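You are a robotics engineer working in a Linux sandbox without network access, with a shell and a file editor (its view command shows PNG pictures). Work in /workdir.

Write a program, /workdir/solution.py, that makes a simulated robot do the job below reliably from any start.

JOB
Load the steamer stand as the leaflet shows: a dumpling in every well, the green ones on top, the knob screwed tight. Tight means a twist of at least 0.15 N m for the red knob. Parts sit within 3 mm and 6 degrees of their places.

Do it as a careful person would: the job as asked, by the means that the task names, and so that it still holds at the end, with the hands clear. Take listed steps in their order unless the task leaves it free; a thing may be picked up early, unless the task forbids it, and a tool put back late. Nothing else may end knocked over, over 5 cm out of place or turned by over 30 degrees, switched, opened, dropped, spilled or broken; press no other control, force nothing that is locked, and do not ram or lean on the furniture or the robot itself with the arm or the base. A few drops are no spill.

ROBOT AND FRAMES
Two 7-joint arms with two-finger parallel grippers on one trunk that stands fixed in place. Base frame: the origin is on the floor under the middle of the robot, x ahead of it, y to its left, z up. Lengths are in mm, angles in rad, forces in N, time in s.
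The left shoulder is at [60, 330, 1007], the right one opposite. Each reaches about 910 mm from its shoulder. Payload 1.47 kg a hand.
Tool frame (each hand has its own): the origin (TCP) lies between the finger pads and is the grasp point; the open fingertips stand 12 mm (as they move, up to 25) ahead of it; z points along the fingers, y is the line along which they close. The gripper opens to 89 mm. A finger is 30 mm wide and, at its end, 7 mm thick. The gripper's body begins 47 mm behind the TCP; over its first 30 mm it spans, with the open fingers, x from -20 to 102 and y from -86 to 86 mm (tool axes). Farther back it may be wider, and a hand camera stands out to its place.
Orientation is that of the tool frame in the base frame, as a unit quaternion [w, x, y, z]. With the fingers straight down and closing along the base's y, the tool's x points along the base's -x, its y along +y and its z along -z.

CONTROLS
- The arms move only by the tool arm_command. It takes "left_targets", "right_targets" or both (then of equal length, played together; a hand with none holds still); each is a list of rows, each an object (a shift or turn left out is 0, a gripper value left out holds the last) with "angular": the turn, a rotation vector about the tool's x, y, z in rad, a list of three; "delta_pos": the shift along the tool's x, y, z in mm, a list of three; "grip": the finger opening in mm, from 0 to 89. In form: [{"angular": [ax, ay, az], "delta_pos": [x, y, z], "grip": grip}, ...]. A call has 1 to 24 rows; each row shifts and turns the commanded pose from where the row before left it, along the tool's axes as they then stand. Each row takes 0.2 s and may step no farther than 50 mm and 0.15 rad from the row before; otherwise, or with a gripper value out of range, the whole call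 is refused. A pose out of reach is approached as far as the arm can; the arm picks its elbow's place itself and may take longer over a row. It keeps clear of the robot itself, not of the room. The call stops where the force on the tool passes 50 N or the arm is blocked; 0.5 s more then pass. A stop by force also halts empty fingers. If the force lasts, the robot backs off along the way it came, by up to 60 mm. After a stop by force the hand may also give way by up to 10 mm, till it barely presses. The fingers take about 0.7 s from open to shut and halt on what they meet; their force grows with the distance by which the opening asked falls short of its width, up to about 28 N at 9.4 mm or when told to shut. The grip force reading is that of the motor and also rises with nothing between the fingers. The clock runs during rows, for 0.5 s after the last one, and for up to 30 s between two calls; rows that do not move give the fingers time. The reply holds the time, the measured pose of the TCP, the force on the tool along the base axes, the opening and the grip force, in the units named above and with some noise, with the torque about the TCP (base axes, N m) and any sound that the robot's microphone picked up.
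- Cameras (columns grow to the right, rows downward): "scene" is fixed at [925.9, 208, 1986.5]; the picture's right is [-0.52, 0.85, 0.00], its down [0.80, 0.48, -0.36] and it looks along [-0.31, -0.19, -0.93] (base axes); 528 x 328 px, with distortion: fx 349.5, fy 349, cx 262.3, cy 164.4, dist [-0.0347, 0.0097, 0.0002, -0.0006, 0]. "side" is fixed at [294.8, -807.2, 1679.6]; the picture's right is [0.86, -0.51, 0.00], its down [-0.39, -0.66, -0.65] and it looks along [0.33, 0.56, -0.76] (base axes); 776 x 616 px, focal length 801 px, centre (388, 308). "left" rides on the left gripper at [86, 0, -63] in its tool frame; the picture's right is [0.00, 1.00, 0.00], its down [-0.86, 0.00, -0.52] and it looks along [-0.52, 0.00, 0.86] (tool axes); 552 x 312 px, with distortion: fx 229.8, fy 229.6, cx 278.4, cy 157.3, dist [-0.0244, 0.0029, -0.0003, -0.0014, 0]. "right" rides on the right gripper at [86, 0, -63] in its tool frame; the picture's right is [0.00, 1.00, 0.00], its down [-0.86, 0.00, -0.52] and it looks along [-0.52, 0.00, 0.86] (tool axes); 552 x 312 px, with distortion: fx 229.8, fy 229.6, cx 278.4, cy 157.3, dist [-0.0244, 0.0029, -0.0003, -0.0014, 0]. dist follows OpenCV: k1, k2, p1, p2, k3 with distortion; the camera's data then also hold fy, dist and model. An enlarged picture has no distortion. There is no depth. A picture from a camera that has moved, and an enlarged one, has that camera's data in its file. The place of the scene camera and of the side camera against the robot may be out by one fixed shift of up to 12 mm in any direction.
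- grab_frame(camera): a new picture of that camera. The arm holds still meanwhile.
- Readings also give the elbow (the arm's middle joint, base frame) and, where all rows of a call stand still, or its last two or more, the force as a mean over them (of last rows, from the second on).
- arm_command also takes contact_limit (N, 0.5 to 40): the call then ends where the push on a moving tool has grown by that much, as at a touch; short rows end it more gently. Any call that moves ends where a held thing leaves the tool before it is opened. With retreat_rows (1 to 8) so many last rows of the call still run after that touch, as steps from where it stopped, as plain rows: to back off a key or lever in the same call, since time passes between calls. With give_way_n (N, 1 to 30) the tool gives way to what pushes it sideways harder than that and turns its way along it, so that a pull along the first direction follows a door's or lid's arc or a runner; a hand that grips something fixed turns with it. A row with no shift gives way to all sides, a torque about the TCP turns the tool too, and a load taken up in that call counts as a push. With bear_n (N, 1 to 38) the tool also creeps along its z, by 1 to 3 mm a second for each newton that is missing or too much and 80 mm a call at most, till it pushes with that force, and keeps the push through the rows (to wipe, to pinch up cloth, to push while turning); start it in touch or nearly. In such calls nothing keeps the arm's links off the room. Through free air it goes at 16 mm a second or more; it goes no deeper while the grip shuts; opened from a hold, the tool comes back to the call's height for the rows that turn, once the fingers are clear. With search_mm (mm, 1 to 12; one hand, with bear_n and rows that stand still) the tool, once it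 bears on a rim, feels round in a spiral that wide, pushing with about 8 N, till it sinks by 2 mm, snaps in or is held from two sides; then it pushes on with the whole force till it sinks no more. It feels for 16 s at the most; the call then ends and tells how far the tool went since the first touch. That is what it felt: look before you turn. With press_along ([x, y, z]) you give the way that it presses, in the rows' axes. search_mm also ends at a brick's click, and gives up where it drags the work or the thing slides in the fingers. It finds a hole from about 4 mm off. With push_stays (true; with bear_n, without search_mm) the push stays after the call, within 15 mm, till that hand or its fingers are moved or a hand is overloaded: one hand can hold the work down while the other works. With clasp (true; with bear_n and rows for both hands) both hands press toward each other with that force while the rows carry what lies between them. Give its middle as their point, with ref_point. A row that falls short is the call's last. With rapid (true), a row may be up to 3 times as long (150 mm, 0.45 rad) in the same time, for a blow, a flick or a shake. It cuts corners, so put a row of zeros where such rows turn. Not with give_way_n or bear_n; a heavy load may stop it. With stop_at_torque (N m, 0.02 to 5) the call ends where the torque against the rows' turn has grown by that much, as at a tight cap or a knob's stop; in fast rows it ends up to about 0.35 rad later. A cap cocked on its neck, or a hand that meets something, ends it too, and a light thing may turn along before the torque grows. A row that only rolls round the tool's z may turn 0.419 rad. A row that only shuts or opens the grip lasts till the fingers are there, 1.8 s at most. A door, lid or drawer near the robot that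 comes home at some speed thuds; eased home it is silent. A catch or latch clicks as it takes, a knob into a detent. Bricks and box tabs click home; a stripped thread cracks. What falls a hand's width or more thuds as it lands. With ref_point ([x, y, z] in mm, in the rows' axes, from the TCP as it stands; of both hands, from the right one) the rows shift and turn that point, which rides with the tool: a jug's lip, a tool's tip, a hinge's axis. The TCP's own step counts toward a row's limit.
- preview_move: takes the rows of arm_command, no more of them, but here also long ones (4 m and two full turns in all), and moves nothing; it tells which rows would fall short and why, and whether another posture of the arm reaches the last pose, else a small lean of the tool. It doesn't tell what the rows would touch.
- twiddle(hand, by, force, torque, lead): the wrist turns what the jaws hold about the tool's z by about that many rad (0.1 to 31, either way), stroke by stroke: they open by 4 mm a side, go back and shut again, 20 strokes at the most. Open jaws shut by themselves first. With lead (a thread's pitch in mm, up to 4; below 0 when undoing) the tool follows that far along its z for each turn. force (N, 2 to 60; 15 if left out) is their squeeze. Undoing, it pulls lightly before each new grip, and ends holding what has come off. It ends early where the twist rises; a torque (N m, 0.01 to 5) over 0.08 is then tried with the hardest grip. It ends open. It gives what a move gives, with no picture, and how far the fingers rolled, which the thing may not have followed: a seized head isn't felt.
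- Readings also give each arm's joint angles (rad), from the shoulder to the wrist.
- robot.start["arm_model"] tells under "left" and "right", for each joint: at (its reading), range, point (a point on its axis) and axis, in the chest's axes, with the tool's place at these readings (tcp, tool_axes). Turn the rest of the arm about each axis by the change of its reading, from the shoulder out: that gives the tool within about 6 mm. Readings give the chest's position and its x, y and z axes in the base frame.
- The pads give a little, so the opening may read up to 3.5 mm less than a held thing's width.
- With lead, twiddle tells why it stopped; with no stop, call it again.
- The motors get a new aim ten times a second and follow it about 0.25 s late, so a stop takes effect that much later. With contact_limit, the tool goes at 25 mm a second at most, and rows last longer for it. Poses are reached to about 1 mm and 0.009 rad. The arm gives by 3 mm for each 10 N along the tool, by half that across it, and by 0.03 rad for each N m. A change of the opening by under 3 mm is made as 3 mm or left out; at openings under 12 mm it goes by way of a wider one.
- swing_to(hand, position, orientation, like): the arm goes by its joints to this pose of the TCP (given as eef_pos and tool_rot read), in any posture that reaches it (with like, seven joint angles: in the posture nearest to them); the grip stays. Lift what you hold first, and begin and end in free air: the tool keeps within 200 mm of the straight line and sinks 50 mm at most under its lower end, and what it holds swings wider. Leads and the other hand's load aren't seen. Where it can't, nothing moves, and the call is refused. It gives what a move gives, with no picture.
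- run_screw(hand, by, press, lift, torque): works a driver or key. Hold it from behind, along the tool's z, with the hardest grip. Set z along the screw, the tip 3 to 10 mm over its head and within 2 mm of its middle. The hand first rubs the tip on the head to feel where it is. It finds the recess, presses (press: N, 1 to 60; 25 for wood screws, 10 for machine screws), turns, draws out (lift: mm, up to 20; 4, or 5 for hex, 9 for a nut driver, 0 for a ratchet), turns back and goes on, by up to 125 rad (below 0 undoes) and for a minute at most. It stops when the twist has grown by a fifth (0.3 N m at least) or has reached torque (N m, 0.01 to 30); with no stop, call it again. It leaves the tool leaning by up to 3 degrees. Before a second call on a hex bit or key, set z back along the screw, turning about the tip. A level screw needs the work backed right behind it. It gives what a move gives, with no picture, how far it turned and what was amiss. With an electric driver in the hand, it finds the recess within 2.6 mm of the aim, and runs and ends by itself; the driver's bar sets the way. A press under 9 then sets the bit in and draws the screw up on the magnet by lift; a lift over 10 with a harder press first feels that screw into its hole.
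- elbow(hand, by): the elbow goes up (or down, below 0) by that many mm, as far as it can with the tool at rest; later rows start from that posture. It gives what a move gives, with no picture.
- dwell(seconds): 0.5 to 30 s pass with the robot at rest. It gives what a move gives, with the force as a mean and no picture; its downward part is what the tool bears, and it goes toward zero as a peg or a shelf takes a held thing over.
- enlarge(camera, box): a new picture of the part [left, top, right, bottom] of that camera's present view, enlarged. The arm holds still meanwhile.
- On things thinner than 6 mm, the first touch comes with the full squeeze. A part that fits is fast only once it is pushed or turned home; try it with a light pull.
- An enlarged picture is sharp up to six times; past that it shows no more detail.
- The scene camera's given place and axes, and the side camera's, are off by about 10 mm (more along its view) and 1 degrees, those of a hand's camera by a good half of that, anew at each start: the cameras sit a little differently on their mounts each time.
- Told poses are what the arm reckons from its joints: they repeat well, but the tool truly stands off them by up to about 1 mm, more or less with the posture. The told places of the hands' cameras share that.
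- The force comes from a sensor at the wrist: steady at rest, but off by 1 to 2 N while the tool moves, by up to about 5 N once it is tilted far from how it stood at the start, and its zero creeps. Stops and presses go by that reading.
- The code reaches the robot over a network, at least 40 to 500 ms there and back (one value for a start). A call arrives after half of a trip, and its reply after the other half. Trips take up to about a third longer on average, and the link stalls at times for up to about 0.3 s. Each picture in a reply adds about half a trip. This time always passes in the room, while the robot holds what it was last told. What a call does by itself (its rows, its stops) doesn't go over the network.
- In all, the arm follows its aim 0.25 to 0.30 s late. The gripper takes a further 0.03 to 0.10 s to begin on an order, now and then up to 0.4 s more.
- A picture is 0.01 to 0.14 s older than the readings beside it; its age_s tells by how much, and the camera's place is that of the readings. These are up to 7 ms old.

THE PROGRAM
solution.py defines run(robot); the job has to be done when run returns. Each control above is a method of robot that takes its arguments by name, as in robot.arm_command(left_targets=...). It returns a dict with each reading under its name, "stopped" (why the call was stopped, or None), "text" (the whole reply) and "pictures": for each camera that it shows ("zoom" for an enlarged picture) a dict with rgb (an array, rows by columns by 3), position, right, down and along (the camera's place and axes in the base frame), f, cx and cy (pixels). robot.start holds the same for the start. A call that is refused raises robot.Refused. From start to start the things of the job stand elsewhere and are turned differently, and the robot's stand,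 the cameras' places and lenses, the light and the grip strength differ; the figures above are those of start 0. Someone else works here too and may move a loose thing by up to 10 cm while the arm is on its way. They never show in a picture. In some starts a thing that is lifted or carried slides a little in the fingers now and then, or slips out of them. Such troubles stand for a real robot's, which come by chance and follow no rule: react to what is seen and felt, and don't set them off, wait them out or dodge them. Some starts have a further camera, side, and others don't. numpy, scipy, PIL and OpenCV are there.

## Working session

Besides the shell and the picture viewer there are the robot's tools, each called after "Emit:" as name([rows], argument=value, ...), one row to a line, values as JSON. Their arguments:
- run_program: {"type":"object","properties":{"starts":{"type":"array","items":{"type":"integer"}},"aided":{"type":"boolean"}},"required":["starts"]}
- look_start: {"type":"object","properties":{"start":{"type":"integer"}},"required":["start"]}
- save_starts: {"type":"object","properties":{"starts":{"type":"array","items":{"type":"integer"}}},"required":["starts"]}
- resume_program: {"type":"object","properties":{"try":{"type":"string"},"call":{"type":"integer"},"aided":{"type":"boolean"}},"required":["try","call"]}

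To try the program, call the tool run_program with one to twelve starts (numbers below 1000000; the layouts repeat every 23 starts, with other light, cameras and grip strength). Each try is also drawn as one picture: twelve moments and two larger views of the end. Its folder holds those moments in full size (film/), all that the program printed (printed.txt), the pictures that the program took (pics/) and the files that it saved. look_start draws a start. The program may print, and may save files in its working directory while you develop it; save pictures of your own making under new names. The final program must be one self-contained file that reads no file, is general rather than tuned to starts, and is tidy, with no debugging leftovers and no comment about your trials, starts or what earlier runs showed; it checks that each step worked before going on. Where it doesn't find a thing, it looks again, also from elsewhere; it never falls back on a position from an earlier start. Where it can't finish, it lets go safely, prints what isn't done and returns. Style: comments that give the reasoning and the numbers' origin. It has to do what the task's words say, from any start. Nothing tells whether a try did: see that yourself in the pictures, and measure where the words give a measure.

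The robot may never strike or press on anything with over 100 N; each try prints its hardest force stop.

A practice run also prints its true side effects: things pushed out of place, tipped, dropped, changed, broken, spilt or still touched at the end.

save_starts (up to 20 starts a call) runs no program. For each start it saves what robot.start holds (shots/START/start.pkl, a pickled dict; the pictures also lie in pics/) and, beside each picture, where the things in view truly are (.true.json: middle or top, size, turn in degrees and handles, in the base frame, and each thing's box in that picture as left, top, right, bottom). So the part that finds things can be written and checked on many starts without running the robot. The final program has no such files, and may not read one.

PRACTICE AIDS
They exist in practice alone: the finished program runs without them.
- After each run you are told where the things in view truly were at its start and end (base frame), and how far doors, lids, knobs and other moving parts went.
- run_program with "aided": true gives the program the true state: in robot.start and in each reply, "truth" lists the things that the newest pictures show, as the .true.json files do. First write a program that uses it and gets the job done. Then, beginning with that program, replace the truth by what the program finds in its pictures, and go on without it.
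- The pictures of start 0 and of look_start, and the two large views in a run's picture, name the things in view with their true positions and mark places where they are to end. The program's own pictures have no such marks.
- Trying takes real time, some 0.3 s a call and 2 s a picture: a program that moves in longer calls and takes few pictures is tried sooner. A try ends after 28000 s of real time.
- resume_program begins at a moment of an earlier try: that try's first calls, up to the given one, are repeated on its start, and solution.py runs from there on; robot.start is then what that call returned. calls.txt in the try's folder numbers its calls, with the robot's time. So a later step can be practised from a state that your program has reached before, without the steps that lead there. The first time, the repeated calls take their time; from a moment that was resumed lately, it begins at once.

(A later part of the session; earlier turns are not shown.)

Emit:
run_program(starts=[224,225,226,227,228,229,230,231,232,245])

```text
start 224: the program ran to its end; ended at 694 s after 570 calls; force stops 0; side effects: none; picture: runs/056_start224/film.png
truly, at the start (base frame, mm): steamer stand middle [628.0, -10.0, 853.0], turned -90.0 degrees; short spacer middle [502.0, 121.0, 780.0], turned -7.0 degrees; steamer plate middle [596.0, 511.0, 777.0], turned 146.0 degrees; wheat dumpling middle [672.0, -182.0, 783.0], turned 93.0 degrees; wheat dumpling middle [636.0, -466.0, 783.0], turned -177.0 degrees; wheat dumpling middle [537.0, -201.0, 783.0], turned 104.0 degrees; wheat dumpling middle [676.0, -268.0, 783.0], turned 137.0 degrees; long spacer middle [580.0, -143.0, 788.0], turned 27.0 degrees; steamer plate middle [566.0, 302.0, 777.0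], turned -70.0 degrees; wheat dumpling middle [597.0, -336.0, 783.0], turned -93.0 degrees; wheat dumpling middle [540.0, -270.0, 783.0], turned -154.0 degrees; wheat dumpling middle [679.0, -337.0, 783.0], turned -145.0 degrees; wheat dumpling middle [609.0, -196.0, 783.0], turned -101.0 degrees; long spacer middle [653.0, -120.0, 788.0], turned -90.0 degrees; steamer plate middle [650.0, 154.0, 777.0], turned -50.0 degrees; spinach dumpling middle [536.0, -336.0, 783.0], turned -81.0 degrees
truly, at the end (base frame, mm): steamer stand middle [629.0, -9.0, 853.0], turned -90.0 degrees; short spacer middle [499.0, 122.0, 780.0], turned -4.0 degrees; steamer plate middle [596.0, 511.0, 777.0], turned 146.0 degrees; wheat dumpling middle [660.0, 24.0, 819.0], turned 74.0 degrees; wheat dumpling middle [636.0, -466.0, 783.0], turned -177.0 degrees; wheat dumpling middle [657.0, -35.0, 832.0], turned 156.0 degrees; wheat dumpling middle [598.0, 23.0, 814.0], turned 164.0 degrees; long spacer middle [580.0, -143.0, 788.0], turned 27.0 degrees; steamer plate middle [580.0, 113.0, 797.0], turned -163.0 degrees; wheat dumpling middle [596.0, -34.0, 827.0], turned -74.0 degrees; wheat dumpling middle [543.0, -277.0, 783.0], turned -153.0 degrees; wheat dumpling middle [679.0, -337.0, 783.0], turned -145.0 degrees; wheat dumpling middle [609.0, -196.0, 783.0], turned -101.0 degrees; long spacer middle [629.0, -9.0, 834.0], turned 113.0 degrees; steamer plate middle [629.0, -9.0, 813.0], turned -92.0 degrees; spinach dumpling middle [536.0, -336.0, 783.0], turned -81.0 degrees
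Step 6: a part slipped out of the fingers.
Step 8: a part slipped out of the fingers.
Step 8: the plate is not in the fingers as it should be.
Step 8: the plate is not in the fingers as it should be.
Step 8: the plate is not in the fingers as it should be.
Step 8: the plate is not in the fingers as it should be.
Step 8: the plate is not in the fingers as it should be.
Step 8: the plate is not in the fingers as it should be.
Step 8: the plate is not in the fingers as it should be.
Step 8: the plate is not in the fingers as it should be.
Step 8: the plate is not in the fingers as it should be.
Step 8: the plate is not in the fingers as it should be.
Step 8: the plate is not in the fingers as it should be.
Step 8: the plate is not in the fingers as it should be.
Step 8: the plate is not in the fingers as it should be.
Step 8: the plate is not in the fingers as it should be.
Step 8: the plate is not in the fingers as it should be.
Step 8: the plate is not in the fingers as it should be.
Step 8: the plate is not in the fingers as it should be.
Step 8: the plate is not in the fingers as it should be.
Step 8: the plate is not in the fingers as it should be.
Step 8: the plate is not in the fingers as it should be.
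Step 8: the plate is not in the fingers as it should be.
Step 8: the plate is not in the fingers as it should be.
Not finished: the plate could not be put on.
Still to go on: plate, wheat dumpling, wheat dumpling, wheat dumpling, wheat dumpling, long spacer, plate, green dumpling, green dumpling, green dumpling, green dumpling, short spacer, knob.
While clearing away: a part slipped out of the fingers.

start 225: the program ran to its end; ended at 1859 s after 864 calls; force stops 0; side effects: none; picture: runs/056_start225/film.png
truly, at the start (base frame, mm): steamer stand middle [622.0, 47.0, 853.0], turned -90.0 degrees; short spacer middle [627.0, -47.0, 780.0], turned 164.0 degrees; steamer plate middle [594.0, 546.0, 777.0], turned -179.0 degrees; wheat dumpling middle [780.0, -14.0, 774.0], turned -24.0 degrees; wheat dumpling middle [737.0, -183.0, 778.0], turned -8.0 degrees; wheat dumpling middle [531.0, -144.0, 783.0], turned 104.0 degrees; wheat dumpling middle [670.0, -211.0, 783.0], turned 137.0 degrees; long spacer middle [594.0, -339.0, 788.0], turned 99.0 degrees; steamer plate middle [559.0, 359.0, 777.0], turned -70.0 degrees; wheat dumpling middle [597.0, -395.0, 783.0], turned -62.0 degrees; wheat dumpling middle [534.0, -213.0, 783.0], turned -154.0 degrees; wheat dumpling middle [673.0, -280.0, 783.0], turned -145.0 degrees; wheat dumpling middle [639.0, -120.0, 783.0], turned 156.0 degrees; long spacer middle [594.0, -269.0, 788.0], turned 155.0 degrees; steamer plate middle [643.0, 211.0, 777.0], turned -50.0 degrees; spinach dumpling middle [528.0, -426.0, 778.0], turned -96.0 degrees
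truly, at the end (base frame, mm): steamer stand middle [623.0, 46.0, 853.0], turned -92.0 degrees; short spacer middle [622.0, 46.0, 792.0], turned 171.0 degrees; steamer plate middle [623.0, 46.0, 903.0], turned 87.0 degrees; wheat dumpling middle [592.0, 18.0, 867.0], turned -10.0 degrees; wheat dumpling middle [595.0, 78.0, 867.0], turned 13.0 degrees; wheat dumpling middle [654.0, 75.0, 821.0], turned 93.0 degrees; wheat dumpling middle [591.0, 18.0, 821.0], turned 175.0 degrees; long spacer middle [622.0, 45.0, 876.0], turned 133.0 degrees; steamer plate middle [623.0, 46.0, 857.0], turned -93.0 degrees; wheat dumpling middle [656.0, 75.0, 867.0], turned -23.0 degrees; wheat dumpling middle [593.0, 77.0, 821.0], turned -150.0 degrees; wheat dumpling middle [652.0, 15.0, 867.0], turned -127.0 degrees; wheat dumpling middle [653.0, 15.0, 821.0], turned -166.0 degrees; long spacer middle [623.0, 46.0, 830.0], turned -172.0 degrees; steamer plate middle [622.0, 47.0, 811.0], turned -92.0 degrees; spinach dumpling middle [594.0, 78.0, 913.0], turned -53.0 degrees
The stand is loaded and its knob is tight.

start 226: the program ran to its end; ended at 1409 s after 807 calls; force stops 0; side effects: none; picture: runs/056_start226/film.png
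truly, at the start (base frame, mm): steamer stand middle [628.0, -10.0, 853.0], turned -90.0 degrees; short spacer middle [719.0, -360.0, 780.0], turned -5.0 degrees; steamer plate middle [692.0, 509.0, 777.0], turned 175.0 degrees; wheat dumpling middle [677.0, -188.0, 783.0], turned -51.0 degrees; wheat dumpling middle [515.0, -266.0, 783.0], turned -35.0 degrees; wheat dumpling middle [523.0, -188.0, 783.0], turned 31.0 degrees; wheat dumpling middle [599.0, -332.0, 783.0], turned -67.0 degrees; long spacer middle [523.0, -72.0, 788.0], turned 155.0 degrees; steamer plate middle [566.0, 302.0, 777.0], turned -70.0 degrees; wheat dumpling middle [655.0, -483.0, 778.0], turned 95.0 degrees; wheat dumpling middle [608.0, -415.0, 783.0], turned 168.0 degrees; wheat dumpling middle [745.0, -413.0, 778.0], turned 9.0 degrees; wheat dumpling middle [609.0, -196.0, 783.0], turned -101.0 degrees; long spacer middle [523.0, 1.0, 788.0], turned -30.0 degrees; steamer plate middle [650.0, 154.0, 777.0], turned -50.0 degrees; spinach dumpling middle [536.0, -336.0, 783.0], turned -81.0 degrees
truly, at the end (base frame, mm): steamer stand middle [628.0, -10.0, 853.0], turned -93.0 degrees; short spacer middle [628.0, -9.0, 914.0], turned 36.0 degrees; steamer plate middle [628.0, -10.0, 903.0], turned 87.0 degrees; wheat dumpling middle [661.0, 18.0, 821.0], turned -54.0 degrees; wheat dumpling middle [595.0, -38.0, 821.0], turned -12.0 degrees; wheat dumpling middle [599.0, 22.0, 821.0], turned 40.0 degrees; wheat dumpling middle [660.0, 20.0, 867.0], turned -51.0 degrees; long spacer middle [627.0, -10.0, 876.0], turned 156.0 degrees; steamer plate middle [627.0, -9.0, 857.0], turned -93.0 degrees; wheat dumpling middle [596.0, -38.0, 867.0], turned 95.0 degrees; wheat dumpling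 middle [657.0, -41.0, 867.0], turned -145.0 degrees; wheat dumpling middle [599.0, 22.0, 867.0], turned 28.0 degrees; wheat dumpling middle [656.0, -42.0, 821.0], turned -79.0 degrees; long spacer middle [628.0, -9.0, 830.0], turned -25.0 degrees; steamer plate middle [627.0, -10.0, 811.0], turned -93.0 degrees; spinach dumpling middle [657.0, -41.0, 913.0], turned -50.0 degrees
The stand is loaded and its knob is tight.

start 227: the program ran to its end; ended at 1722 s after 986 calls; force stops 0; side effects: none; picture: runs/056_start227/film.png
truly, at the start (base frame, mm): steamer stand middle [578.0, 90.0, 853.0], turned -90.0 degrees; short spacer middle [479.0, 33.0, 780.0], turned -136.0 degrees; steamer plate middle [652.0, 599.0, 777.0], turned -172.0 degrees; wheat dumpling middle [630.0, -101.0, 783.0], turned 73.0 degrees; wheat dumpling middle [456.0, -367.0, 783.0], turned -70.0 degrees; wheat dumpling middle [456.0, 106.0, 783.0], turned 79.0 degrees; wheat dumpling middle [626.0, -168.0, 783.0], turned 137.0 degrees; long spacer middle [578.0, -44.0, 788.0], turned -67.0 degrees; steamer plate middle [516.0, 402.0, 777.0], turned -70.0 degrees; wheat dumpling middle [582.0, -249.0, 783.0], turned -164.0 degrees; wheat dumpling middle [486.0, -208.0, 783.0], turned 113.0 degrees; wheat dumpling middle [652.0, -251.0, 783.0], turned 25.0 degrees; wheat dumpling middle [449.0, 210.0, 783.0], turned 81.0 degrees; long spacer middle [471.0, 161.0, 788.0], turned 158.0 degrees; steamer plate middle [600.0, 254.0, 777.0], turned -50.0 degrees; spinach dumpling middle [466.0, -285.0, 783.0], turned 121.0 degrees
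truly, at the end (base frame, mm): steamer stand middle [578.0, 88.0, 853.0], turned -97.0 degrees; short spacer middle [578.0, 88.0, 792.0], turned -128.0 degrees; steamer plate middle [578.0, 87.0, 903.0], turned 173.0 degrees; wheat dumpling middle [612.0, 113.0, 821.0], turned -19.0 degrees; wheat dumpling middle [552.0, 122.0, 867.0], turned -37.0 degrees; wheat dumpling middle [605.0, 53.0, 821.0], turned 67.0 degrees; wheat dumpling middle [544.0, 61.0, 821.0], turned 155.0 degrees; long spacer middle [578.0, 88.0, 876.0], turned -61.0 degrees; steamer plate middle [578.0, 88.0, 857.0], turned -97.0 degrees; wheat dumpling middle [605.0, 53.0, 867.0], turned -136.0 degrees; wheat dumpling middle [552.0, 121.0, 821.0], turned 141.0 degrees; wheat dumpling middle [612.0, 114.0, 867.0], turned 42.0 degrees; wheat dumpling middle [544.0, 62.0, 867.0], turned 12.0 degrees; long spacer middle [578.0, 87.0, 830.0], turned 127.0 degrees; steamer plate middle [578.0, 87.0, 811.0], turned -8.0 degrees; spinach dumpling middle [544.0, 61.0, 913.0], turned -174.0 degrees
Step 4: a part slipped out of the fingers.
Step 15: a part slipped out of the fingers.
The stand is loaded and its knob is tight.

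start 228: the program ran to its end; ended at 2196 s after 1203 calls; force stops 0; side effects: none; picture: runs/056_start228/film.png
truly, at the start (base frame, mm): steamer stand middle [678.0, 40.0, 853.0], turned -90.0 degrees; short spacer middle [555.0, 59.0, 780.0], turned -133.0 degrees; steamer plate middle [643.0, 582.0, 777.0], turned 166.0 degrees; wheat dumpling middle [577.0, -211.0, 783.0], turned -140.0 degrees; wheat dumpling middle [659.0, -291.0, 783.0], turned 71.0 degrees; wheat dumpling middle [557.0, 141.0, 783.0], turned 149.0 degrees; wheat dumpling middle [792.0, -164.0, 779.0], turned -71.0 degrees; long spacer middle [663.0, -50.0, 788.0], turned 26.0 degrees; steamer plate middle [616.0, 352.0, 777.0], turned -70.0 degrees; wheat dumpling middle [721.0, -66.0, 783.0], turned 50.0 degrees; wheat dumpling middle [555.0, -55.0, 783.0], turned -121.0 degrees; wheat dumpling middle [571.0, -479.0, 774.0], turned 102.0 degrees; wheat dumpling middle [725.0, -178.0, 783.0], turned 178.0 degrees; long spacer middle [596.0, -108.0, 788.0], turned -119.0 degrees; steamer plate middle [700.0, 204.0, 777.0], turned -50.0 degrees; spinach dumpling middle [549.0, -284.0, 783.0], turned -64.0 degrees
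truly, at the end (base frame, mm): steamer stand middle [678.0, 40.0, 853.0], turned -94.0 degrees; short spacer middle [678.0, 40.0, 792.0], turned -115.0 degrees; steamer plate middle [678.0, 40.0, 903.0], turned 176.0 degrees; wheat dumpling middle [707.0, 9.0, 867.0], turned -134.0 degrees; wheat dumpling middle [711.0, 69.0, 867.0], turned 86.0 degrees; wheat dumpling middle [645.0, 12.0, 821.0], turned 140.0 degrees; wheat dumpling middle [646.0, 12.0, 867.0], turned -74.0 degrees; long spacer middle [677.0, 40.0, 830.0], turned 1.0 degrees; steamer plate middle [678.0, 40.0, 857.0], turned -94.0 degrees; wheat dumpling middle [706.0, 7.0, 821.0], turned 68.0 degrees; wheat dumpling middle [710.0, 68.0, 821.0], turned -113.0 degrees; wheat dumpling middle [649.0, 73.0, 867.0], turned -98.0 degrees; wheat dumpling middle [649.0, 71.0, 821.0], turned -166.0 degrees; long spacer middle [678.0, 39.0, 876.0], turned -122.0 degrees; steamer plate middle [677.0, 40.0, 811.0], turned -94.0 degrees; spinach dumpling middle [706.0, 7.0, 913.0], turned -63.0 degrees
Step 8: a part slipped out of the fingers.
Step 14: the fingers met something on the way to the plate.
Step 17: the green dumpling is not in the fingers as it should be.
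The stand is loaded and its knob is tight.

start 229: the program ran to its end; ended at 1488 s after 932 calls; force stops 0; side effects: none; picture: runs/056_start229/film.png
truly, at the start (base frame, mm): steamer stand middle [624.0, -8.0, 853.0], turned -90.0 degrees; short spacer middle [550.0, -120.0, 780.0], turned 68.0 degrees; steamer plate middle [642.0, 534.0, 777.0], turned 156.0 degrees; wheat dumpling middle [676.0, -199.0, 783.0], turned 73.0 degrees; wheat dumpling middle [605.0, -339.0, 783.0], turned 71.0 degrees; wheat dumpling middle [499.0, -185.0, 783.0], turned -66.0 degrees; wheat dumpling middle [672.0, -266.0, 783.0], turned 137.0 degrees; long spacer middle [497.0, 103.0, 788.0], turned 57.0 degrees; steamer plate middle [561.0, 304.0, 777.0], turned -70.0 degrees; wheat dumpling middle [595.0, -401.0, 783.0], turned 9.0 degrees; wheat dumpling middle [506.0, -269.0, 783.0], turned 179.0 degrees; wheat dumpling middle [675.0, -335.0, 783.0], turned -145.0 degrees; wheat dumpling middle [709.0, -419.0, 783.0], turned -91.0 degrees; long spacer middle [491.0, -35.0, 788.0], turned 113.0 degrees; steamer plate middle [645.0, 156.0, 777.0], turned -50.0 degrees; spinach dumpling middle [565.0, -275.0, 783.0], turned 158.0 degrees
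truly, at the end (base frame, mm): steamer stand middle [625.0, -6.0, 853.0], turned -96.0 degrees; short spacer middle [625.0, -6.0, 914.0], turned 92.0 degrees; steamer plate middle [625.0, -7.0, 903.0], turned 84.0 degrees; wheat dumpling middle [591.0, -34.0, 867.0], turned 104.0 degrees; wheat dumpling middle [591.0, -35.0, 821.0], turned 89.0 degrees; wheat dumpling middle [658.0, 20.0, 821.0], turned -69.0 degrees; wheat dumpling middle [651.0, -40.0, 821.0], turned 156.0 degrees; long spacer middle [625.0, -7.0, 876.0], turned 61.0 degrees; steamer plate middle [624.0, -6.0, 857.0], turned -96.0 degrees; wheat dumpling middle [651.0, -41.0, 867.0], turned 37.0 degrees; wheat dumpling middle [598.0, 27.0, 821.0], turned 161.0 degrees; wheat dumpling middle [658.0, 20.0, 867.0], turned -112.0 degrees; wheat dumpling middle [597.0, 28.0, 867.0], turned -58.0 degrees; long spacer middle [625.0, -7.0, 830.0], turned 117.0 degrees; steamer plate middle [624.0, -7.0, 811.0], turned -96.0 degrees; spinach dumpling middle [659.0, 19.0, 913.0], turned -179.0 degrees
Step 3: a part slipped out of the fingers.
The stand is loaded and its knob is tight.

start 230: the program ran to its end; ended at 1704 s after 853 calls; force stops 0; side effects: none; picture: runs/056_start230/film.png
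truly, at the start (base frame, mm): steamer stand middle [578.0, 40.0, 853.0], turned -90.0 degrees; short spacer middle [521.0, -64.0, 780.0], turned 129.0 degrees; steamer plate middle [631.0, 582.0, 777.0], turned -67.0 degrees; wheat dumpling middle [630.0, -151.0, 783.0], turned 73.0 degrees; wheat dumpling middle [559.0, -291.0, 783.0], turned 71.0 degrees; wheat dumpling middle [487.0, -151.0, 783.0], turned 104.0 degrees; wheat dumpling middle [655.0, -218.0, 783.0], turned 77.0 degrees; long spacer middle [444.0, -7.0, 788.0], turned 24.0 degrees; steamer plate middle [516.0, 352.0, 777.0], turned -70.0 degrees; wheat dumpling middle [557.0, -358.0, 783.0], turned 71.0 degrees; wheat dumpling middle [622.0, -377.0, 783.0], turned 96.0 degrees; wheat dumpling middle [663.0, -315.0, 783.0], turned -125.0 degrees; wheat dumpling middle [559.0, -146.0, 783.0], turned -101.0 degrees; long spacer middle [603.0, -70.0, 788.0], turned -90.0 degrees; steamer plate middle [600.0, 204.0, 777.0], turned -50.0 degrees; spinach dumpling middle [693.0, -405.0, 779.0], turned 142.0 degrees
truly, at the end (base frame, mm): steamer stand middle [578.0, 40.0, 853.0], turned -93.0 degrees; short spacer middle [578.0, 41.0, 792.0], turned 139.0 degrees; steamer plate middle [578.0, 40.0, 903.0], turned -92.0 degrees; wheat dumpling middle [608.0, 8.0, 867.0], turned 96.0 degrees; wheat dumpling middle [548.0, 11.0, 867.0], turned 103.0 degrees; wheat dumpling middle [607.0, 8.0, 821.0], turned 111.0 degrees; wheat dumpling middle [611.0, 69.0, 867.0], turned 69.0 degrees; long spacer middle [578.0, 39.0, 876.0], turned 26.0 degrees; steamer plate middle [578.0, 40.0, 857.0], turned -92.0 degrees; wheat dumpling middle [550.0, 71.0, 867.0], turned 107.0 degrees; wheat dumpling middle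 [548.0, 11.0, 821.0], turned 129.0 degrees; wheat dumpling middle [611.0, 69.0, 821.0], turned -130.0 degrees; wheat dumpling middle [549.0, 71.0, 821.0], turned -94.0 degrees; long spacer middle [579.0, 40.0, 830.0], turned 108.0 degrees; steamer plate middle [579.0, 40.0, 811.0], turned -93.0 degrees; spinach dumpling middle [548.0, 11.0, 913.0], turned -172.0 degrees
Step 4: the fingers missed the wheat dumpling.
The stand is loaded and its knob is tight.

start 231: the program ran to its end; ended at 1577 s after 921 calls; force stops 0; side effects: none; picture: runs/056_start231/film.png
truly, at the start (base frame, mm): steamer stand middle [578.0, 90.0, 853.0], turned -90.0 degrees; short spacer middle [453.0, 41.0, 780.0], turned -97.0 degrees; steamer plate middle [624.0, 622.0, 777.0], turned -29.0 degrees; wheat dumpling middle [693.0, -170.0, 779.0], turned 88.0 degrees; wheat dumpling middle [559.0, -241.0, 783.0], turned 71.0 degrees; wheat dumpling middle [473.0, 102.0, 783.0], turned 32.0 degrees; wheat dumpling middle [647.0, -347.0, 783.0], turned -16.0 degrees; long spacer middle [577.0, -184.0, 788.0], turned 46.0 degrees; steamer plate middle [516.0, 402.0, 777.0], turned -70.0 degrees; wheat dumpling middle [557.0, -308.0, 783.0], turned 71.0 degrees; wheat dumpling middle [491.0, -215.0, 783.0], turned 178.0 degrees; wheat dumpling middle [629.0, -237.0, 783.0], turned -145.0 degrees; wheat dumpling middle [559.0, -96.0, 783.0], turned -101.0 degrees; long spacer middle [603.0, -20.0, 788.0], turned -90.0 degrees; steamer plate middle [600.0, 254.0, 777.0], turned -50.0 degrees; spinach dumpling middle [534.0, -427.0, 774.0], turned 57.0 degrees
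truly, at the end (base frame, mm): steamer stand middle [577.0, 92.0, 853.0], turned -93.0 degrees; short spacer middle [577.0, 91.0, 792.0], turned -90.0 degrees; steamer plate middle [577.0, 92.0, 903.0], turned -93.0 degrees; wheat dumpling middle [548.0, 123.0, 867.0], turned 37.0 degrees; wheat dumpling middle [549.0, 123.0, 821.0], turned 104.0 degrees; wheat dumpling middle [607.0, 60.0, 821.0], turned -6.0 degrees; wheat dumpling middle [545.0, 62.0, 867.0], turned 16.0 degrees; long spacer middle [576.0, 91.0, 830.0], turned 59.0 degrees; steamer plate middle [577.0, 91.0, 857.0], turned -93.0 degrees; wheat dumpling middle [610.0, 120.0, 867.0], turned 109.0 degrees; wheat dumpling middle [546.0, 64.0, 821.0], turned -146.0 degrees; wheat dumpling middle [606.0, 60.0, 867.0], turned -128.0 degrees; wheat dumpling middle [609.0, 121.0, 821.0], turned -84.0 degrees; long spacer middle [578.0, 91.0, 876.0], turned -76.0 degrees; steamer plate middle [577.0, 92.0, 811.0], turned -3.0 degrees; spinach dumpling middle [549.0, 124.0, 913.0], turned -8.0 degrees
Step 7: the fingers missed the long spacer.
Step 14: a part slipped out of the fingers.
The stand is loaded and its knob is tight.

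start 232: the program ran to its end; ended at 2482 s after 1785 calls; force stops 0; side effects: none; picture: runs/056_start232/film.png
truly, at the start (base frame, mm): steamer stand middle [578.0, -10.0, 853.0], turned -90.0 degrees; short spacer middle [703.0, -204.0, 769.0], turned 83.0 degrees; steamer plate middle [581.0, 487.0, 777.0], turned 87.0 degrees; wheat dumpling middle [630.0, -201.0, 783.0], turned 73.0 degrees; wheat dumpling middle [559.0, -341.0, 783.0], turned 71.0 degrees; wheat dumpling middle [556.0, -136.0, 783.0], turned -108.0 degrees; wheat dumpling middle [626.0, -268.0, 783.0], turned 137.0 degrees; long spacer middle [680.0, -239.0, 788.0], turned 70.0 degrees; steamer plate middle [516.0, 302.0, 777.0], turned -70.0 degrees; wheat dumpling middle [561.0, -420.0, 783.0], turned 123.0 degrees; wheat dumpling middle [490.0, -270.0, 783.0], turned -154.0 degrees; wheat dumpling middle [481.0, -345.0, 783.0], turned 101.0 degrees; wheat dumpling middle [559.0, -196.0, 783.0], turned -101.0 degrees; long spacer middle [467.0, -18.0, 788.0], turned 90.0 degrees; steamer plate middle [600.0, 154.0, 777.0], turned -50.0 degrees; spinach dumpling middle [465.0, -106.0, 783.0], turned 131.0 degrees
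truly, at the end (base frame, mm): steamer stand middle [577.0, -10.0, 853.0], turned -90.0 degrees; short spacer middle [582.0, -67.0, 816.0], turned 7.0 degrees; steamer plate middle [577.0, -10.0, 903.0], turned 0.0 degrees; wheat dumpling middle [546.0, 19.0, 821.0], turned 101.0 degrees; wheat dumpling middle [547.0, -40.0, 867.0], turned 106.0 degrees; wheat dumpling middle [606.0, 20.0, 821.0], turned -117.0 degrees; wheat dumpling middle [547.0, -40.0, 821.0], turned 162.0 degrees; long spacer middle [578.0, -11.0, 876.0], turned 98.0 degrees; steamer plate middle [577.0, -10.0, 857.0], turned -90.0 degrees; wheat dumpling middle [607.0, -40.0, 867.0], turned 162.0 degrees; wheat dumpling middle [546.0, 20.0, 867.0], turned -117.0 degrees; wheat dumpling middle [607.0, 20.0, 867.0], turned 141.0 degrees; wheat dumpling middle [608.0, -40.0, 821.0], turned -75.0 degrees; long spacer middle [577.0, -10.0, 830.0], turned 91.0 degrees; steamer plate middle [577.0, -10.0, 811.0], turned 92.0 degrees; spinach dumpling middle [607.0, 21.0, 913.0], turned 150.0 degrees
Step 1: a part slipped out of the fingers.
Step 9: a part slipped out of the fingers.
Step 19: no short spacer is to be seen.
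Step 19: no short spacer is to be seen.
Step 19: a short spacer is not where it was.
Step 19: no short spacer is to be seen.
Step 19: no short spacer is to be seen.
Step 19: no short spacer is to be seen.
Step 19: no short spacer is to be seen.
Step 19: no short spacer is to be seen.
Step 19: no short spacer is to be seen.
Step 19: no short spacer is to be seen.
Step 19: no short spacer is to be seen.
Step 19: no short spacer is to be seen.
Not finished: the short spacer could not be put on.
Still to go on: short spacer, knob.

start 245: the program ran to its end; ended at 1318 s after 811 calls; force stops 0; side effects: none; picture: runs/056_start245/film.png
truly, at the start (base frame, mm): steamer stand middle [628.0, -60.0, 853.0], turned -90.0 degrees; short spacer middle [543.0, -200.0, 780.0], turned -49.0 degrees; steamer plate middle [689.0, 474.0, 777.0], turned 81.0 degrees; wheat dumpling middle [726.0, -320.0, 783.0], turned 46.0 degrees; wheat dumpling middle [609.0, -391.0, 783.0], turned 71.0 degrees; wheat dumpling middle [537.0, -251.0, 783.0], turned 104.0 degrees; wheat dumpling middle [698.0, -386.0, 783.0], turned -99.0 degrees; long spacer middle [499.0, 83.0, 788.0], turned -37.0 degrees; steamer plate middle [566.0, 252.0, 777.0], turned -70.0 degrees; wheat dumpling middle [518.0, -531.0, 779.0], turned 102.0 degrees; wheat dumpling middle [540.0, -320.0, 783.0], turned -154.0 degrees; wheat dumpling middle [514.0, -93.0, 783.0], turned 7.0 degrees; wheat dumpling middle [636.0, -234.0, 783.0], turned 13.0 degrees; long spacer middle [653.0, -170.0, 788.0], turned -90.0 degrees; steamer plate middle [650.0, 104.0, 777.0], turned -50.0 degrees; spinach dumpling middle [536.0, -386.0, 783.0], turned -81.0 degrees
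truly, at the end (base frame, mm): steamer stand middle [629.0, -60.0, 853.0], turned -91.0 degrees; short spacer middle [629.0, -61.0, 914.0], turned -32.0 degrees; steamer plate middle [629.0, -61.0, 903.0], turned -1.0 degrees; wheat dumpling middle [598.0, -29.0, 867.0], turned 69.0 degrees; wheat dumpling middle [599.0, -29.0, 821.0], turned 105.0 degrees; wheat dumpling middle [659.0, -91.0, 867.0], turned 114.0 degrees; wheat dumpling middle [598.0, -90.0, 821.0], turned -60.0 degrees; long spacer middle [628.0, -60.0, 876.0], turned -52.0 degrees; steamer plate middle [628.0, -61.0, 857.0], turned -91.0 degrees; wheat dumpling middle [597.0, -91.0, 867.0], turned 101.0 degrees; wheat dumpling middle [658.0, -91.0, 821.0], turned -130.0 degrees; wheat dumpling middle [660.0, -31.0, 867.0], turned 31.0 degrees; wheat dumpling middle [660.0, -30.0, 821.0], turned 11.0 degrees; long spacer middle [629.0, -60.0, 830.0], turned -85.0 degrees; steamer plate middle [628.0, -60.0, 811.0], turned -91.0 degrees; spinach dumpling middle [660.0, -31.0, 913.0], turned -47.0 degrees
Step 2: the fingers met something on the way to the plate.
The stand is loaded and its knob is tight.
```

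View /workdir/runs/056_start224/film.png

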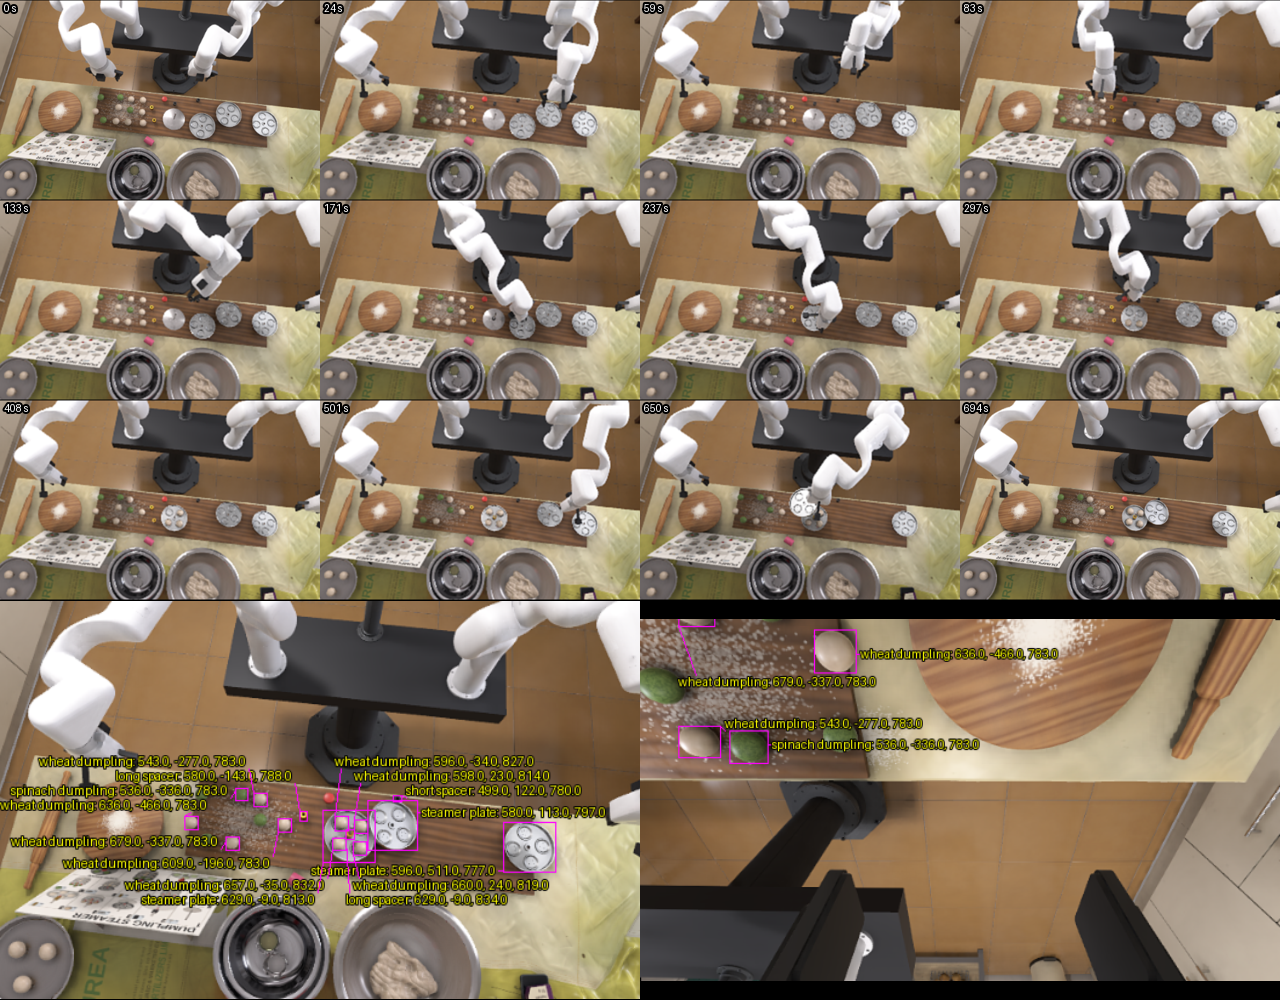

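```bash
cd /workdir && ls runs/056_start224 runs/056_start224/film && ls runs/056_start224/pics | wc -l && cat dev/z2.py && sed -n 1,5p runs/056_start224/calls.txt | cut -c1-300
```

```text
runs/056_start224:
calls.txt
film
film.png
pics
printed.txt
solution.py

runs/056_start224/film:
00_0s.png
01_24s.png
02_59s.png
03_83s.png
04_133s.png
05_171s.png
06_237s.png
07_297s.png
08_408s.png
09_501s.png
10_650s.png
11_694s.png
384
"usage: z2.py run t0 t1 [every] : the program's pictures between two clock times"
from lib import *
d=rundir(sys.argv[1]); t0,t1=map(float,sys.argv[2:4])
calls=[l.split() for l in open(d+'/calls.txt')]; E=[(int(c[0]),float(c[1])) for c in calls if c[3]=='enlarge']
files=sorted(glob.glob(d+'/pics/*_zoom.png'),key=lambda f:int(os.path.basename(f).split('_')[0]))
print(len(E),len(files)); ims=[];lab=[]
for (n,t),f in zip(E,files):
    if t0<=t<=t1:
        j=json.load(open(f[:-3]+'json')); print(n,t,os.path.basename(f),j['position'],j['f'])
        ims.append(cv2.resize(cv2.imread(f),(320,181),interpolation=cv2.INTER_AREA)); lab.append(f"{os.path.basename(f)[:3]} {t:.0f}s")
montage(ims,'tmp/m1.png',6,1,lab)
1 5.4 s arm_command
2 6.3 s elbow
3 7.7 s swing_to
4 13.2 s arm_command
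5 14.4 s elbow
```

```bash
cd /workdir && awk '$2>=470' runs/056_start224/calls.txt | awk '{printf "%s:%s:%s  ", $1,$2,substr($4,1,4)}' | fold -w 220; echo; python3 dev/z2.py 056_start224 520 700 | tail -150 | head -90
```

```text
337:470.6:arm_  338:475.6:arm_  339:477.1:arm_  340:478.3:arm_  341:480.1:arm_  342:480.2:enla  343:481.9:arm_  344:486.4:arm_  345:487.8:arm_  346:489.4:arm_  347:491.2:arm_  348:491.3:enla  349:492.6:arm_  350:495.8:ar
m_  351:496.9:arm_  352:498.0:dwel  353:499.6:arm_  354:500.7:dwel  355:501.8:arm_  356:503.0:arm_  357:504.2:arm_  358:505.4:arm_  359:506.9:arm_  360:509.3:arm_  361:509.4:enla  362:509.5:enla  363:511.6:arm_  364:511.
7:enla  365:511.9:enla  366:514.0:arm_  367:514.0:enla  368:514.2:enla  369:516.1:arm_  370:516.2:enla  371:518.3:arm_  372:518.4:enla  373:520.5:arm_  374:521.4:elbo  375:521.5:enla  376:523.5:arm_  377:524.7:elbo  378:
524.8:enla  379:526.6:arm_  380:527.7:elbo  381:527.8:enla  382:529.9:arm_  383:530.0:enla  384:532.0:arm_  385:533.2:elbo  386:533.3:enla  387:535.2:arm_  388:536.1:elbo  389:537.5:swin  390:538.7:arm_  391:542.0:arm_  
392:542.0:enla  393:542.2:enla  394:544.3:arm_  395:544.4:enla  396:544.5:enla  397:546.6:arm_  398:546.7:enla  399:546.9:enla  400:548.8:arm_  401:548.9:enla  402:550.9:arm_  403:551.0:enla  404:553.1:arm_  405:554.0:el
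bo  406:554.1:enla  407:556.2:arm_  408:557.5:elbo  409:557.6:enla  410:559.7:arm_  411:559.8:enla  412:561.9:arm_  413:562.0:enla  414:564.1:arm_  415:565.3:elbo  416:565.4:enla  417:567.3:arm_  418:568.3:elbo  419:569.
7:swin  420:580.0:arm_  421:581.8:arm_  422:583.6:arm_  423:583.7:enla  424:585.0:arm_  425:586.0:arm_  426:589.2:arm_  427:590.3:arm_  428:591.4:dwel  429:593.6:arm_  430:597.4:arm_  431:598.4:elbo  432:599.6:arm_  433:
599.7:enla  434:599.8:enla  435:600.0:enla  436:601.2:dwel  437:602.2:elbo  438:603.4:arm_  439:603.5:enla  440:603.7:enla  441:603.9:enla  442:605.1:dwel  443:606.0:elbo  444:607.2:arm_  445:607.3:enla  446:607.5:enla  
447:607.7:enla  448:608.9:dwel  449:609.8:elbo  450:611.0:arm_  451:611.1:enla  452:611.3:enla  453:611.5:enla  454:612.7:dwel  455:613.6:elbo  456:614.9:arm_  457:615.0:enla  458:615.1:enla  459:615.4:enla  460:616.5:dw
el  461:617.5:elbo  462:618.7:arm_  463:618.8:enla  464:619.0:enla  465:619.2:enla  466:620.3:dwel  467:621.3:elbo  468:622.5:arm_  469:622.6:enla  470:622.8:enla  471:623.0:enla  472:624.2:dwel  473:625.1:elbo  474:626.
3:arm_  475:626.4:enla  476:626.6:enla  477:626.8:enla  478:628.0:dwel  479:628.9:elbo  480:630.1:arm_  481:630.2:enla  482:630.4:enla  483:630.6:enla  484:631.8:dwel  485:632.7:elbo  486:634.0:arm_  487:634.1:enla  488:
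634.2:enla  489:634.4:enla  490:635.6:dwel  491:636.5:elbo  492:637.8:arm_  493:637.9:enla  494:638.0:enla  495:638.2:enla  496:639.4:dwel  497:640.5:dwel  498:641.5:elbo  499:642.7:arm_  500:642.8:enla  501:643.0:enla  
502:643.2:enla  503:644.4:dwel  504:645.3:elbo  505:646.5:arm_  506:646.6:enla  507:646.8:enla  508:647.0:enla  509:648.2:dwel  510:649.1:elbo  511:650.4:arm_  512:650.5:enla  513:650.6:enla  514:650.8:enla  515:652.0:dw
el  516:652.9:elbo  517:654.2:arm_  518:654.3:enla  519:654.4:enla  520:654.6:enla  521:655.8:dwel  522:656.8:elbo  523:658.0:arm_  524:658.1:enla  525:658.3:enla  526:658.5:enla  527:659.7:dwel  528:660.6:elbo  529:661.
8:arm_  530:661.9:enla  531:662.1:enla  532:662.3:enla  533:663.5:dwel  534:664.4:elbo  535:665.6:arm_  536:665.7:enla  537:665.9:enla  538:666.1:enla  539:667.3:dwel  540:668.2:elbo  541:669.5:arm_  542:669.6:enla  543:
669.7:enla  544:670.0:enla  545:671.1:dwel  546:672.1:elbo  547:673.3:arm_  548:673.4:enla  549:673.5:enla  550:673.8:enla  551:675.0:dwel  552:676.0:dwel  553:677.0:elbo  554:678.2:arm_  555:678.3:enla  556:678.5:enla  
557:678.7:enla  558:679.9:dwel  559:680.8:elbo  560:682.0:arm_  561:682.1:enla  562:682.3:enla  563:682.5:enla  564:683.6:arm_  565:686.6:arm_  566:687.7:dwel  567:688.7:arm_  568:689.8:elbo  569:691.0:arm_  570:694.3:ar
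m_  
188 188
375 521.5 419_zoom.png [619.0, 208.5, 1105.6] 453.2
378 524.8 422_zoom.png [618.8, 8.8, 1104.8] 453.2
381 527.8 426_zoom.png [473.1, 108.8, 1105.3] 453.2
383 530.0 428_zoom.png [472.3, 308.5, 1105.3] 453.2
386 533.3 431_zoom.png [472.6, 508.8, 1105.7] 453.2
392 542.0 437_zoom.png [755.7, -92.9, 1110.9] 453.2
393 542.2 438_zoom.png [755.6, -93.0, 1110.9] 221.1
395 544.4 440_zoom.png [755.5, -292.9, 1111.3] 453.2
396 544.5 441_zoom.png [755.6, -292.9, 1111.3] 221.1
398 546.7 443_zoom.png [755.4, -492.7, 1110.0] 453.2
399 546.9 444_zoom.png [755.4, -492.6, 1110.1] 221.1
401 548.9 446_zoom.png [618.5, -593.4, 1111.0] 453.2
403 551.0 448_zoom.png [618.6, -392.4, 1110.8] 453.2
406 554.1 451_zoom.png [619.0, -192.5, 1111.4] 453.2
409 557.6 455_zoom.png [619.4, 7.4, 1111.6] 453.2
411 559.8 457_zoom.png [472.6, -92.4, 1111.7] 453.2
413 562.0 459_zoom.png [472.3, -292.6, 1110.9] 453.2
416 565.4 462_zoom.png [472.2, -492.6, 1110.8] 453.2
423 583.7 469_zoom.png [619.2, 405.9, 930.0] 293.9
433 599.7 480_zoom.png [677.3, -10.6, 1087.6] 437.0
434 599.8 481_zoom.png [677.3, -10.6, 1087.7] 1122.5
435 600.0 482_zoom.png [677.3, -10.5, 1087.7] 275.2
439 603.5 486_zoom.png [677.3, -10.5, 1087.6] 437.0
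440 603.7 487_zoom.png [677.3, -10.5, 1087.6] 1141.9
441 603.9 488_zoom.png [677.3, -10.5, 1087.6] 275.2
445 607.3 492_zoom.png [677.3, -10.5, 1087.6] 437.0
446 607.5 493_zoom.png [677.3, -10.5, 1087.6] 1141.9
447 607.7 494_zoom.png [677.3, -10.5, 1087.6] 275.2
451 611.1 498_zoom.png [677.3, -10.5, 1087.6] 437.0
452 611.3 499_zoom.png [677.3, -10.5, 1087.6] 1141.9
453 611.5 500_zoom.png [677.3, -10.5, 1087.6] 275.2
457 615.0 504_zoom.png [677.3, -10.5, 1087.6] 437.0
458 615.1 505_zoom.png [677.3, -10.5, 1087.6] 1122.5
459 615.4 506_zoom.png [677.3, -10.5, 1087.6] 275.2
463 618.8 511_zoom.png [677.3, -10.5, 1087.6] 437.0
464 619.0 512_zoom.png [677.3, -10.5, 1087.6] 1122.5
465 619.2 513_zoom.png [677.3, -10.5, 1087.6] 275.2
469 622.6 517_zoom.png [677.3, -10.5, 1087.6] 437.0
470 622.8 518_zoom.png [677.3, -10.5, 1087.6] 1141.9
471 623.0 519_zoom.png [677.3, -10.5, 1087.6] 275.2
475 626.4 523_zoom.png [677.3, -10.5, 1087.6] 437.0
476 626.6 524_zoom.png [677.3, -10.5, 1087.6] 1141.9
477 626.8 525_zoom.png [677.3, -10.6, 1087.6] 275.2
481 630.2 529_zoom.png [677.3, -10.5, 1087.6] 437.0
482 630.4 530_zoom.png [677.3, -10.6, 1087.6] 1122.5
483 630.6 531_zoom.png [677.3, -10.5, 1087.6] 275.2
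487 634.1 535_zoom.png [677.3, -10.5, 1087.6] 437.0
488 634.2 536_zoom.png [677.3, -10.5, 1087.6] 1141.9
489 634.4 537_zoom.png [677.3, -10.5, 1087.6] 275.2
493 637.9 541_zoom.png [677.3, -10.5, 1087.6] 437.0
494 638.0 542_zoom.png [677.3, -10.5, 1087.6] 1122.5
495 638.2 543_zoom.png [677.3, -10.5, 1087.6] 275.2
500 642.8 548_zoom.png [677.3, -10.5, 1087.6] 437.0
501 643.0 549_zoom.png [677.3, -10.5, 1087.6] 1141.9
502 643.2 550_zoom.png [677.3, -10.5, 1087.6] 275.2
506 646.6 554_zoom.png [677.3, -10.5, 1087.6] 437.0
507 646.8 555_zoom.png [677.3, -10.5, 1087.6] 1122.5
508 647.0 556_zoom.png [677.3, -10.5, 1087.6] 275.2
512 650.5 561_zoom.png [677.3, -10.5, 1087.6] 437.0
513 650.6 562_zoom.png [677.3, -10.5, 1087.6] 1141.9
514 650.8 563_zoom.png [677.3, -10.6, 1087.6] 275.2
518 654.3 567_zoom.png [677.3, -10.6, 1087.6] 437.0
519 654.4 568_zoom.png [677.3, -10.6, 1087.6] 1141.9
520 654.6 569_zoom.png [677.3, -10.5, 1087.6] 275.2
524 658.1 573_zoom.png [677.3, -10.5, 1087.6] 437.0
525 658.3 574_zoom.png [677.3, -10.5, 1087.6] 1141.9
526 658.5 575_zoom.png [677.3, -10.5, 1087.6] 275.2
530 661.9 579_zoom.png [677.3, -10.5, 1087.6] 437.0
531 662.1 580_zoom.png [677.3, -10.5, 1087.6] 1141.9
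532 662.3 581_zoom.png [677.3, -10.5, 1087.6] 275.2
536 665.7 585_zoom.png [677.3, -10.5, 1087.6] 437.0
537 665.9 586_zoom.png [677.3, -10.5, 1087.6] 1122.5
538 666.1 587_zoom.png [677.3, -10.5, 1087.6] 275.2
542 669.6 591_zoom.png [677.3, -10.5, 1087.6] 437.0
543 669.7 592_zoom.png [677.3, -10.5, 1087.6] 1122.5
544 670.0 593_zoom.png [677.3, -10.5, 1087.6] 275.2
548 673.4 597_zoom.png [677.3, -10.5, 1087.6] 437.0
549 673.5 598_zoom.png [677.3, -10.5, 1087.6] 1141.9
550 673.8 599_zoom.png [677.3, -10.5, 1087.6] 275.2
555 678.3 604_zoom.png [677.3, -10.5, 1087.6] 437.0
556 678.5 605_zoom.png [677.3, -10.6, 1087.6] 1141.9
557 678.7 606_zoom.png [677.3, -10.5, 1087.6] 275.2
561 682.1 610_zoom.png [677.3, -10.6, 1087.6] 437.0
562 682.3 611_zoom.png [677.3, -10.5, 1087.6] 1141.9
563 682.5 612_zoom.png [677.3, -10.5, 1087.6] 275.2
```

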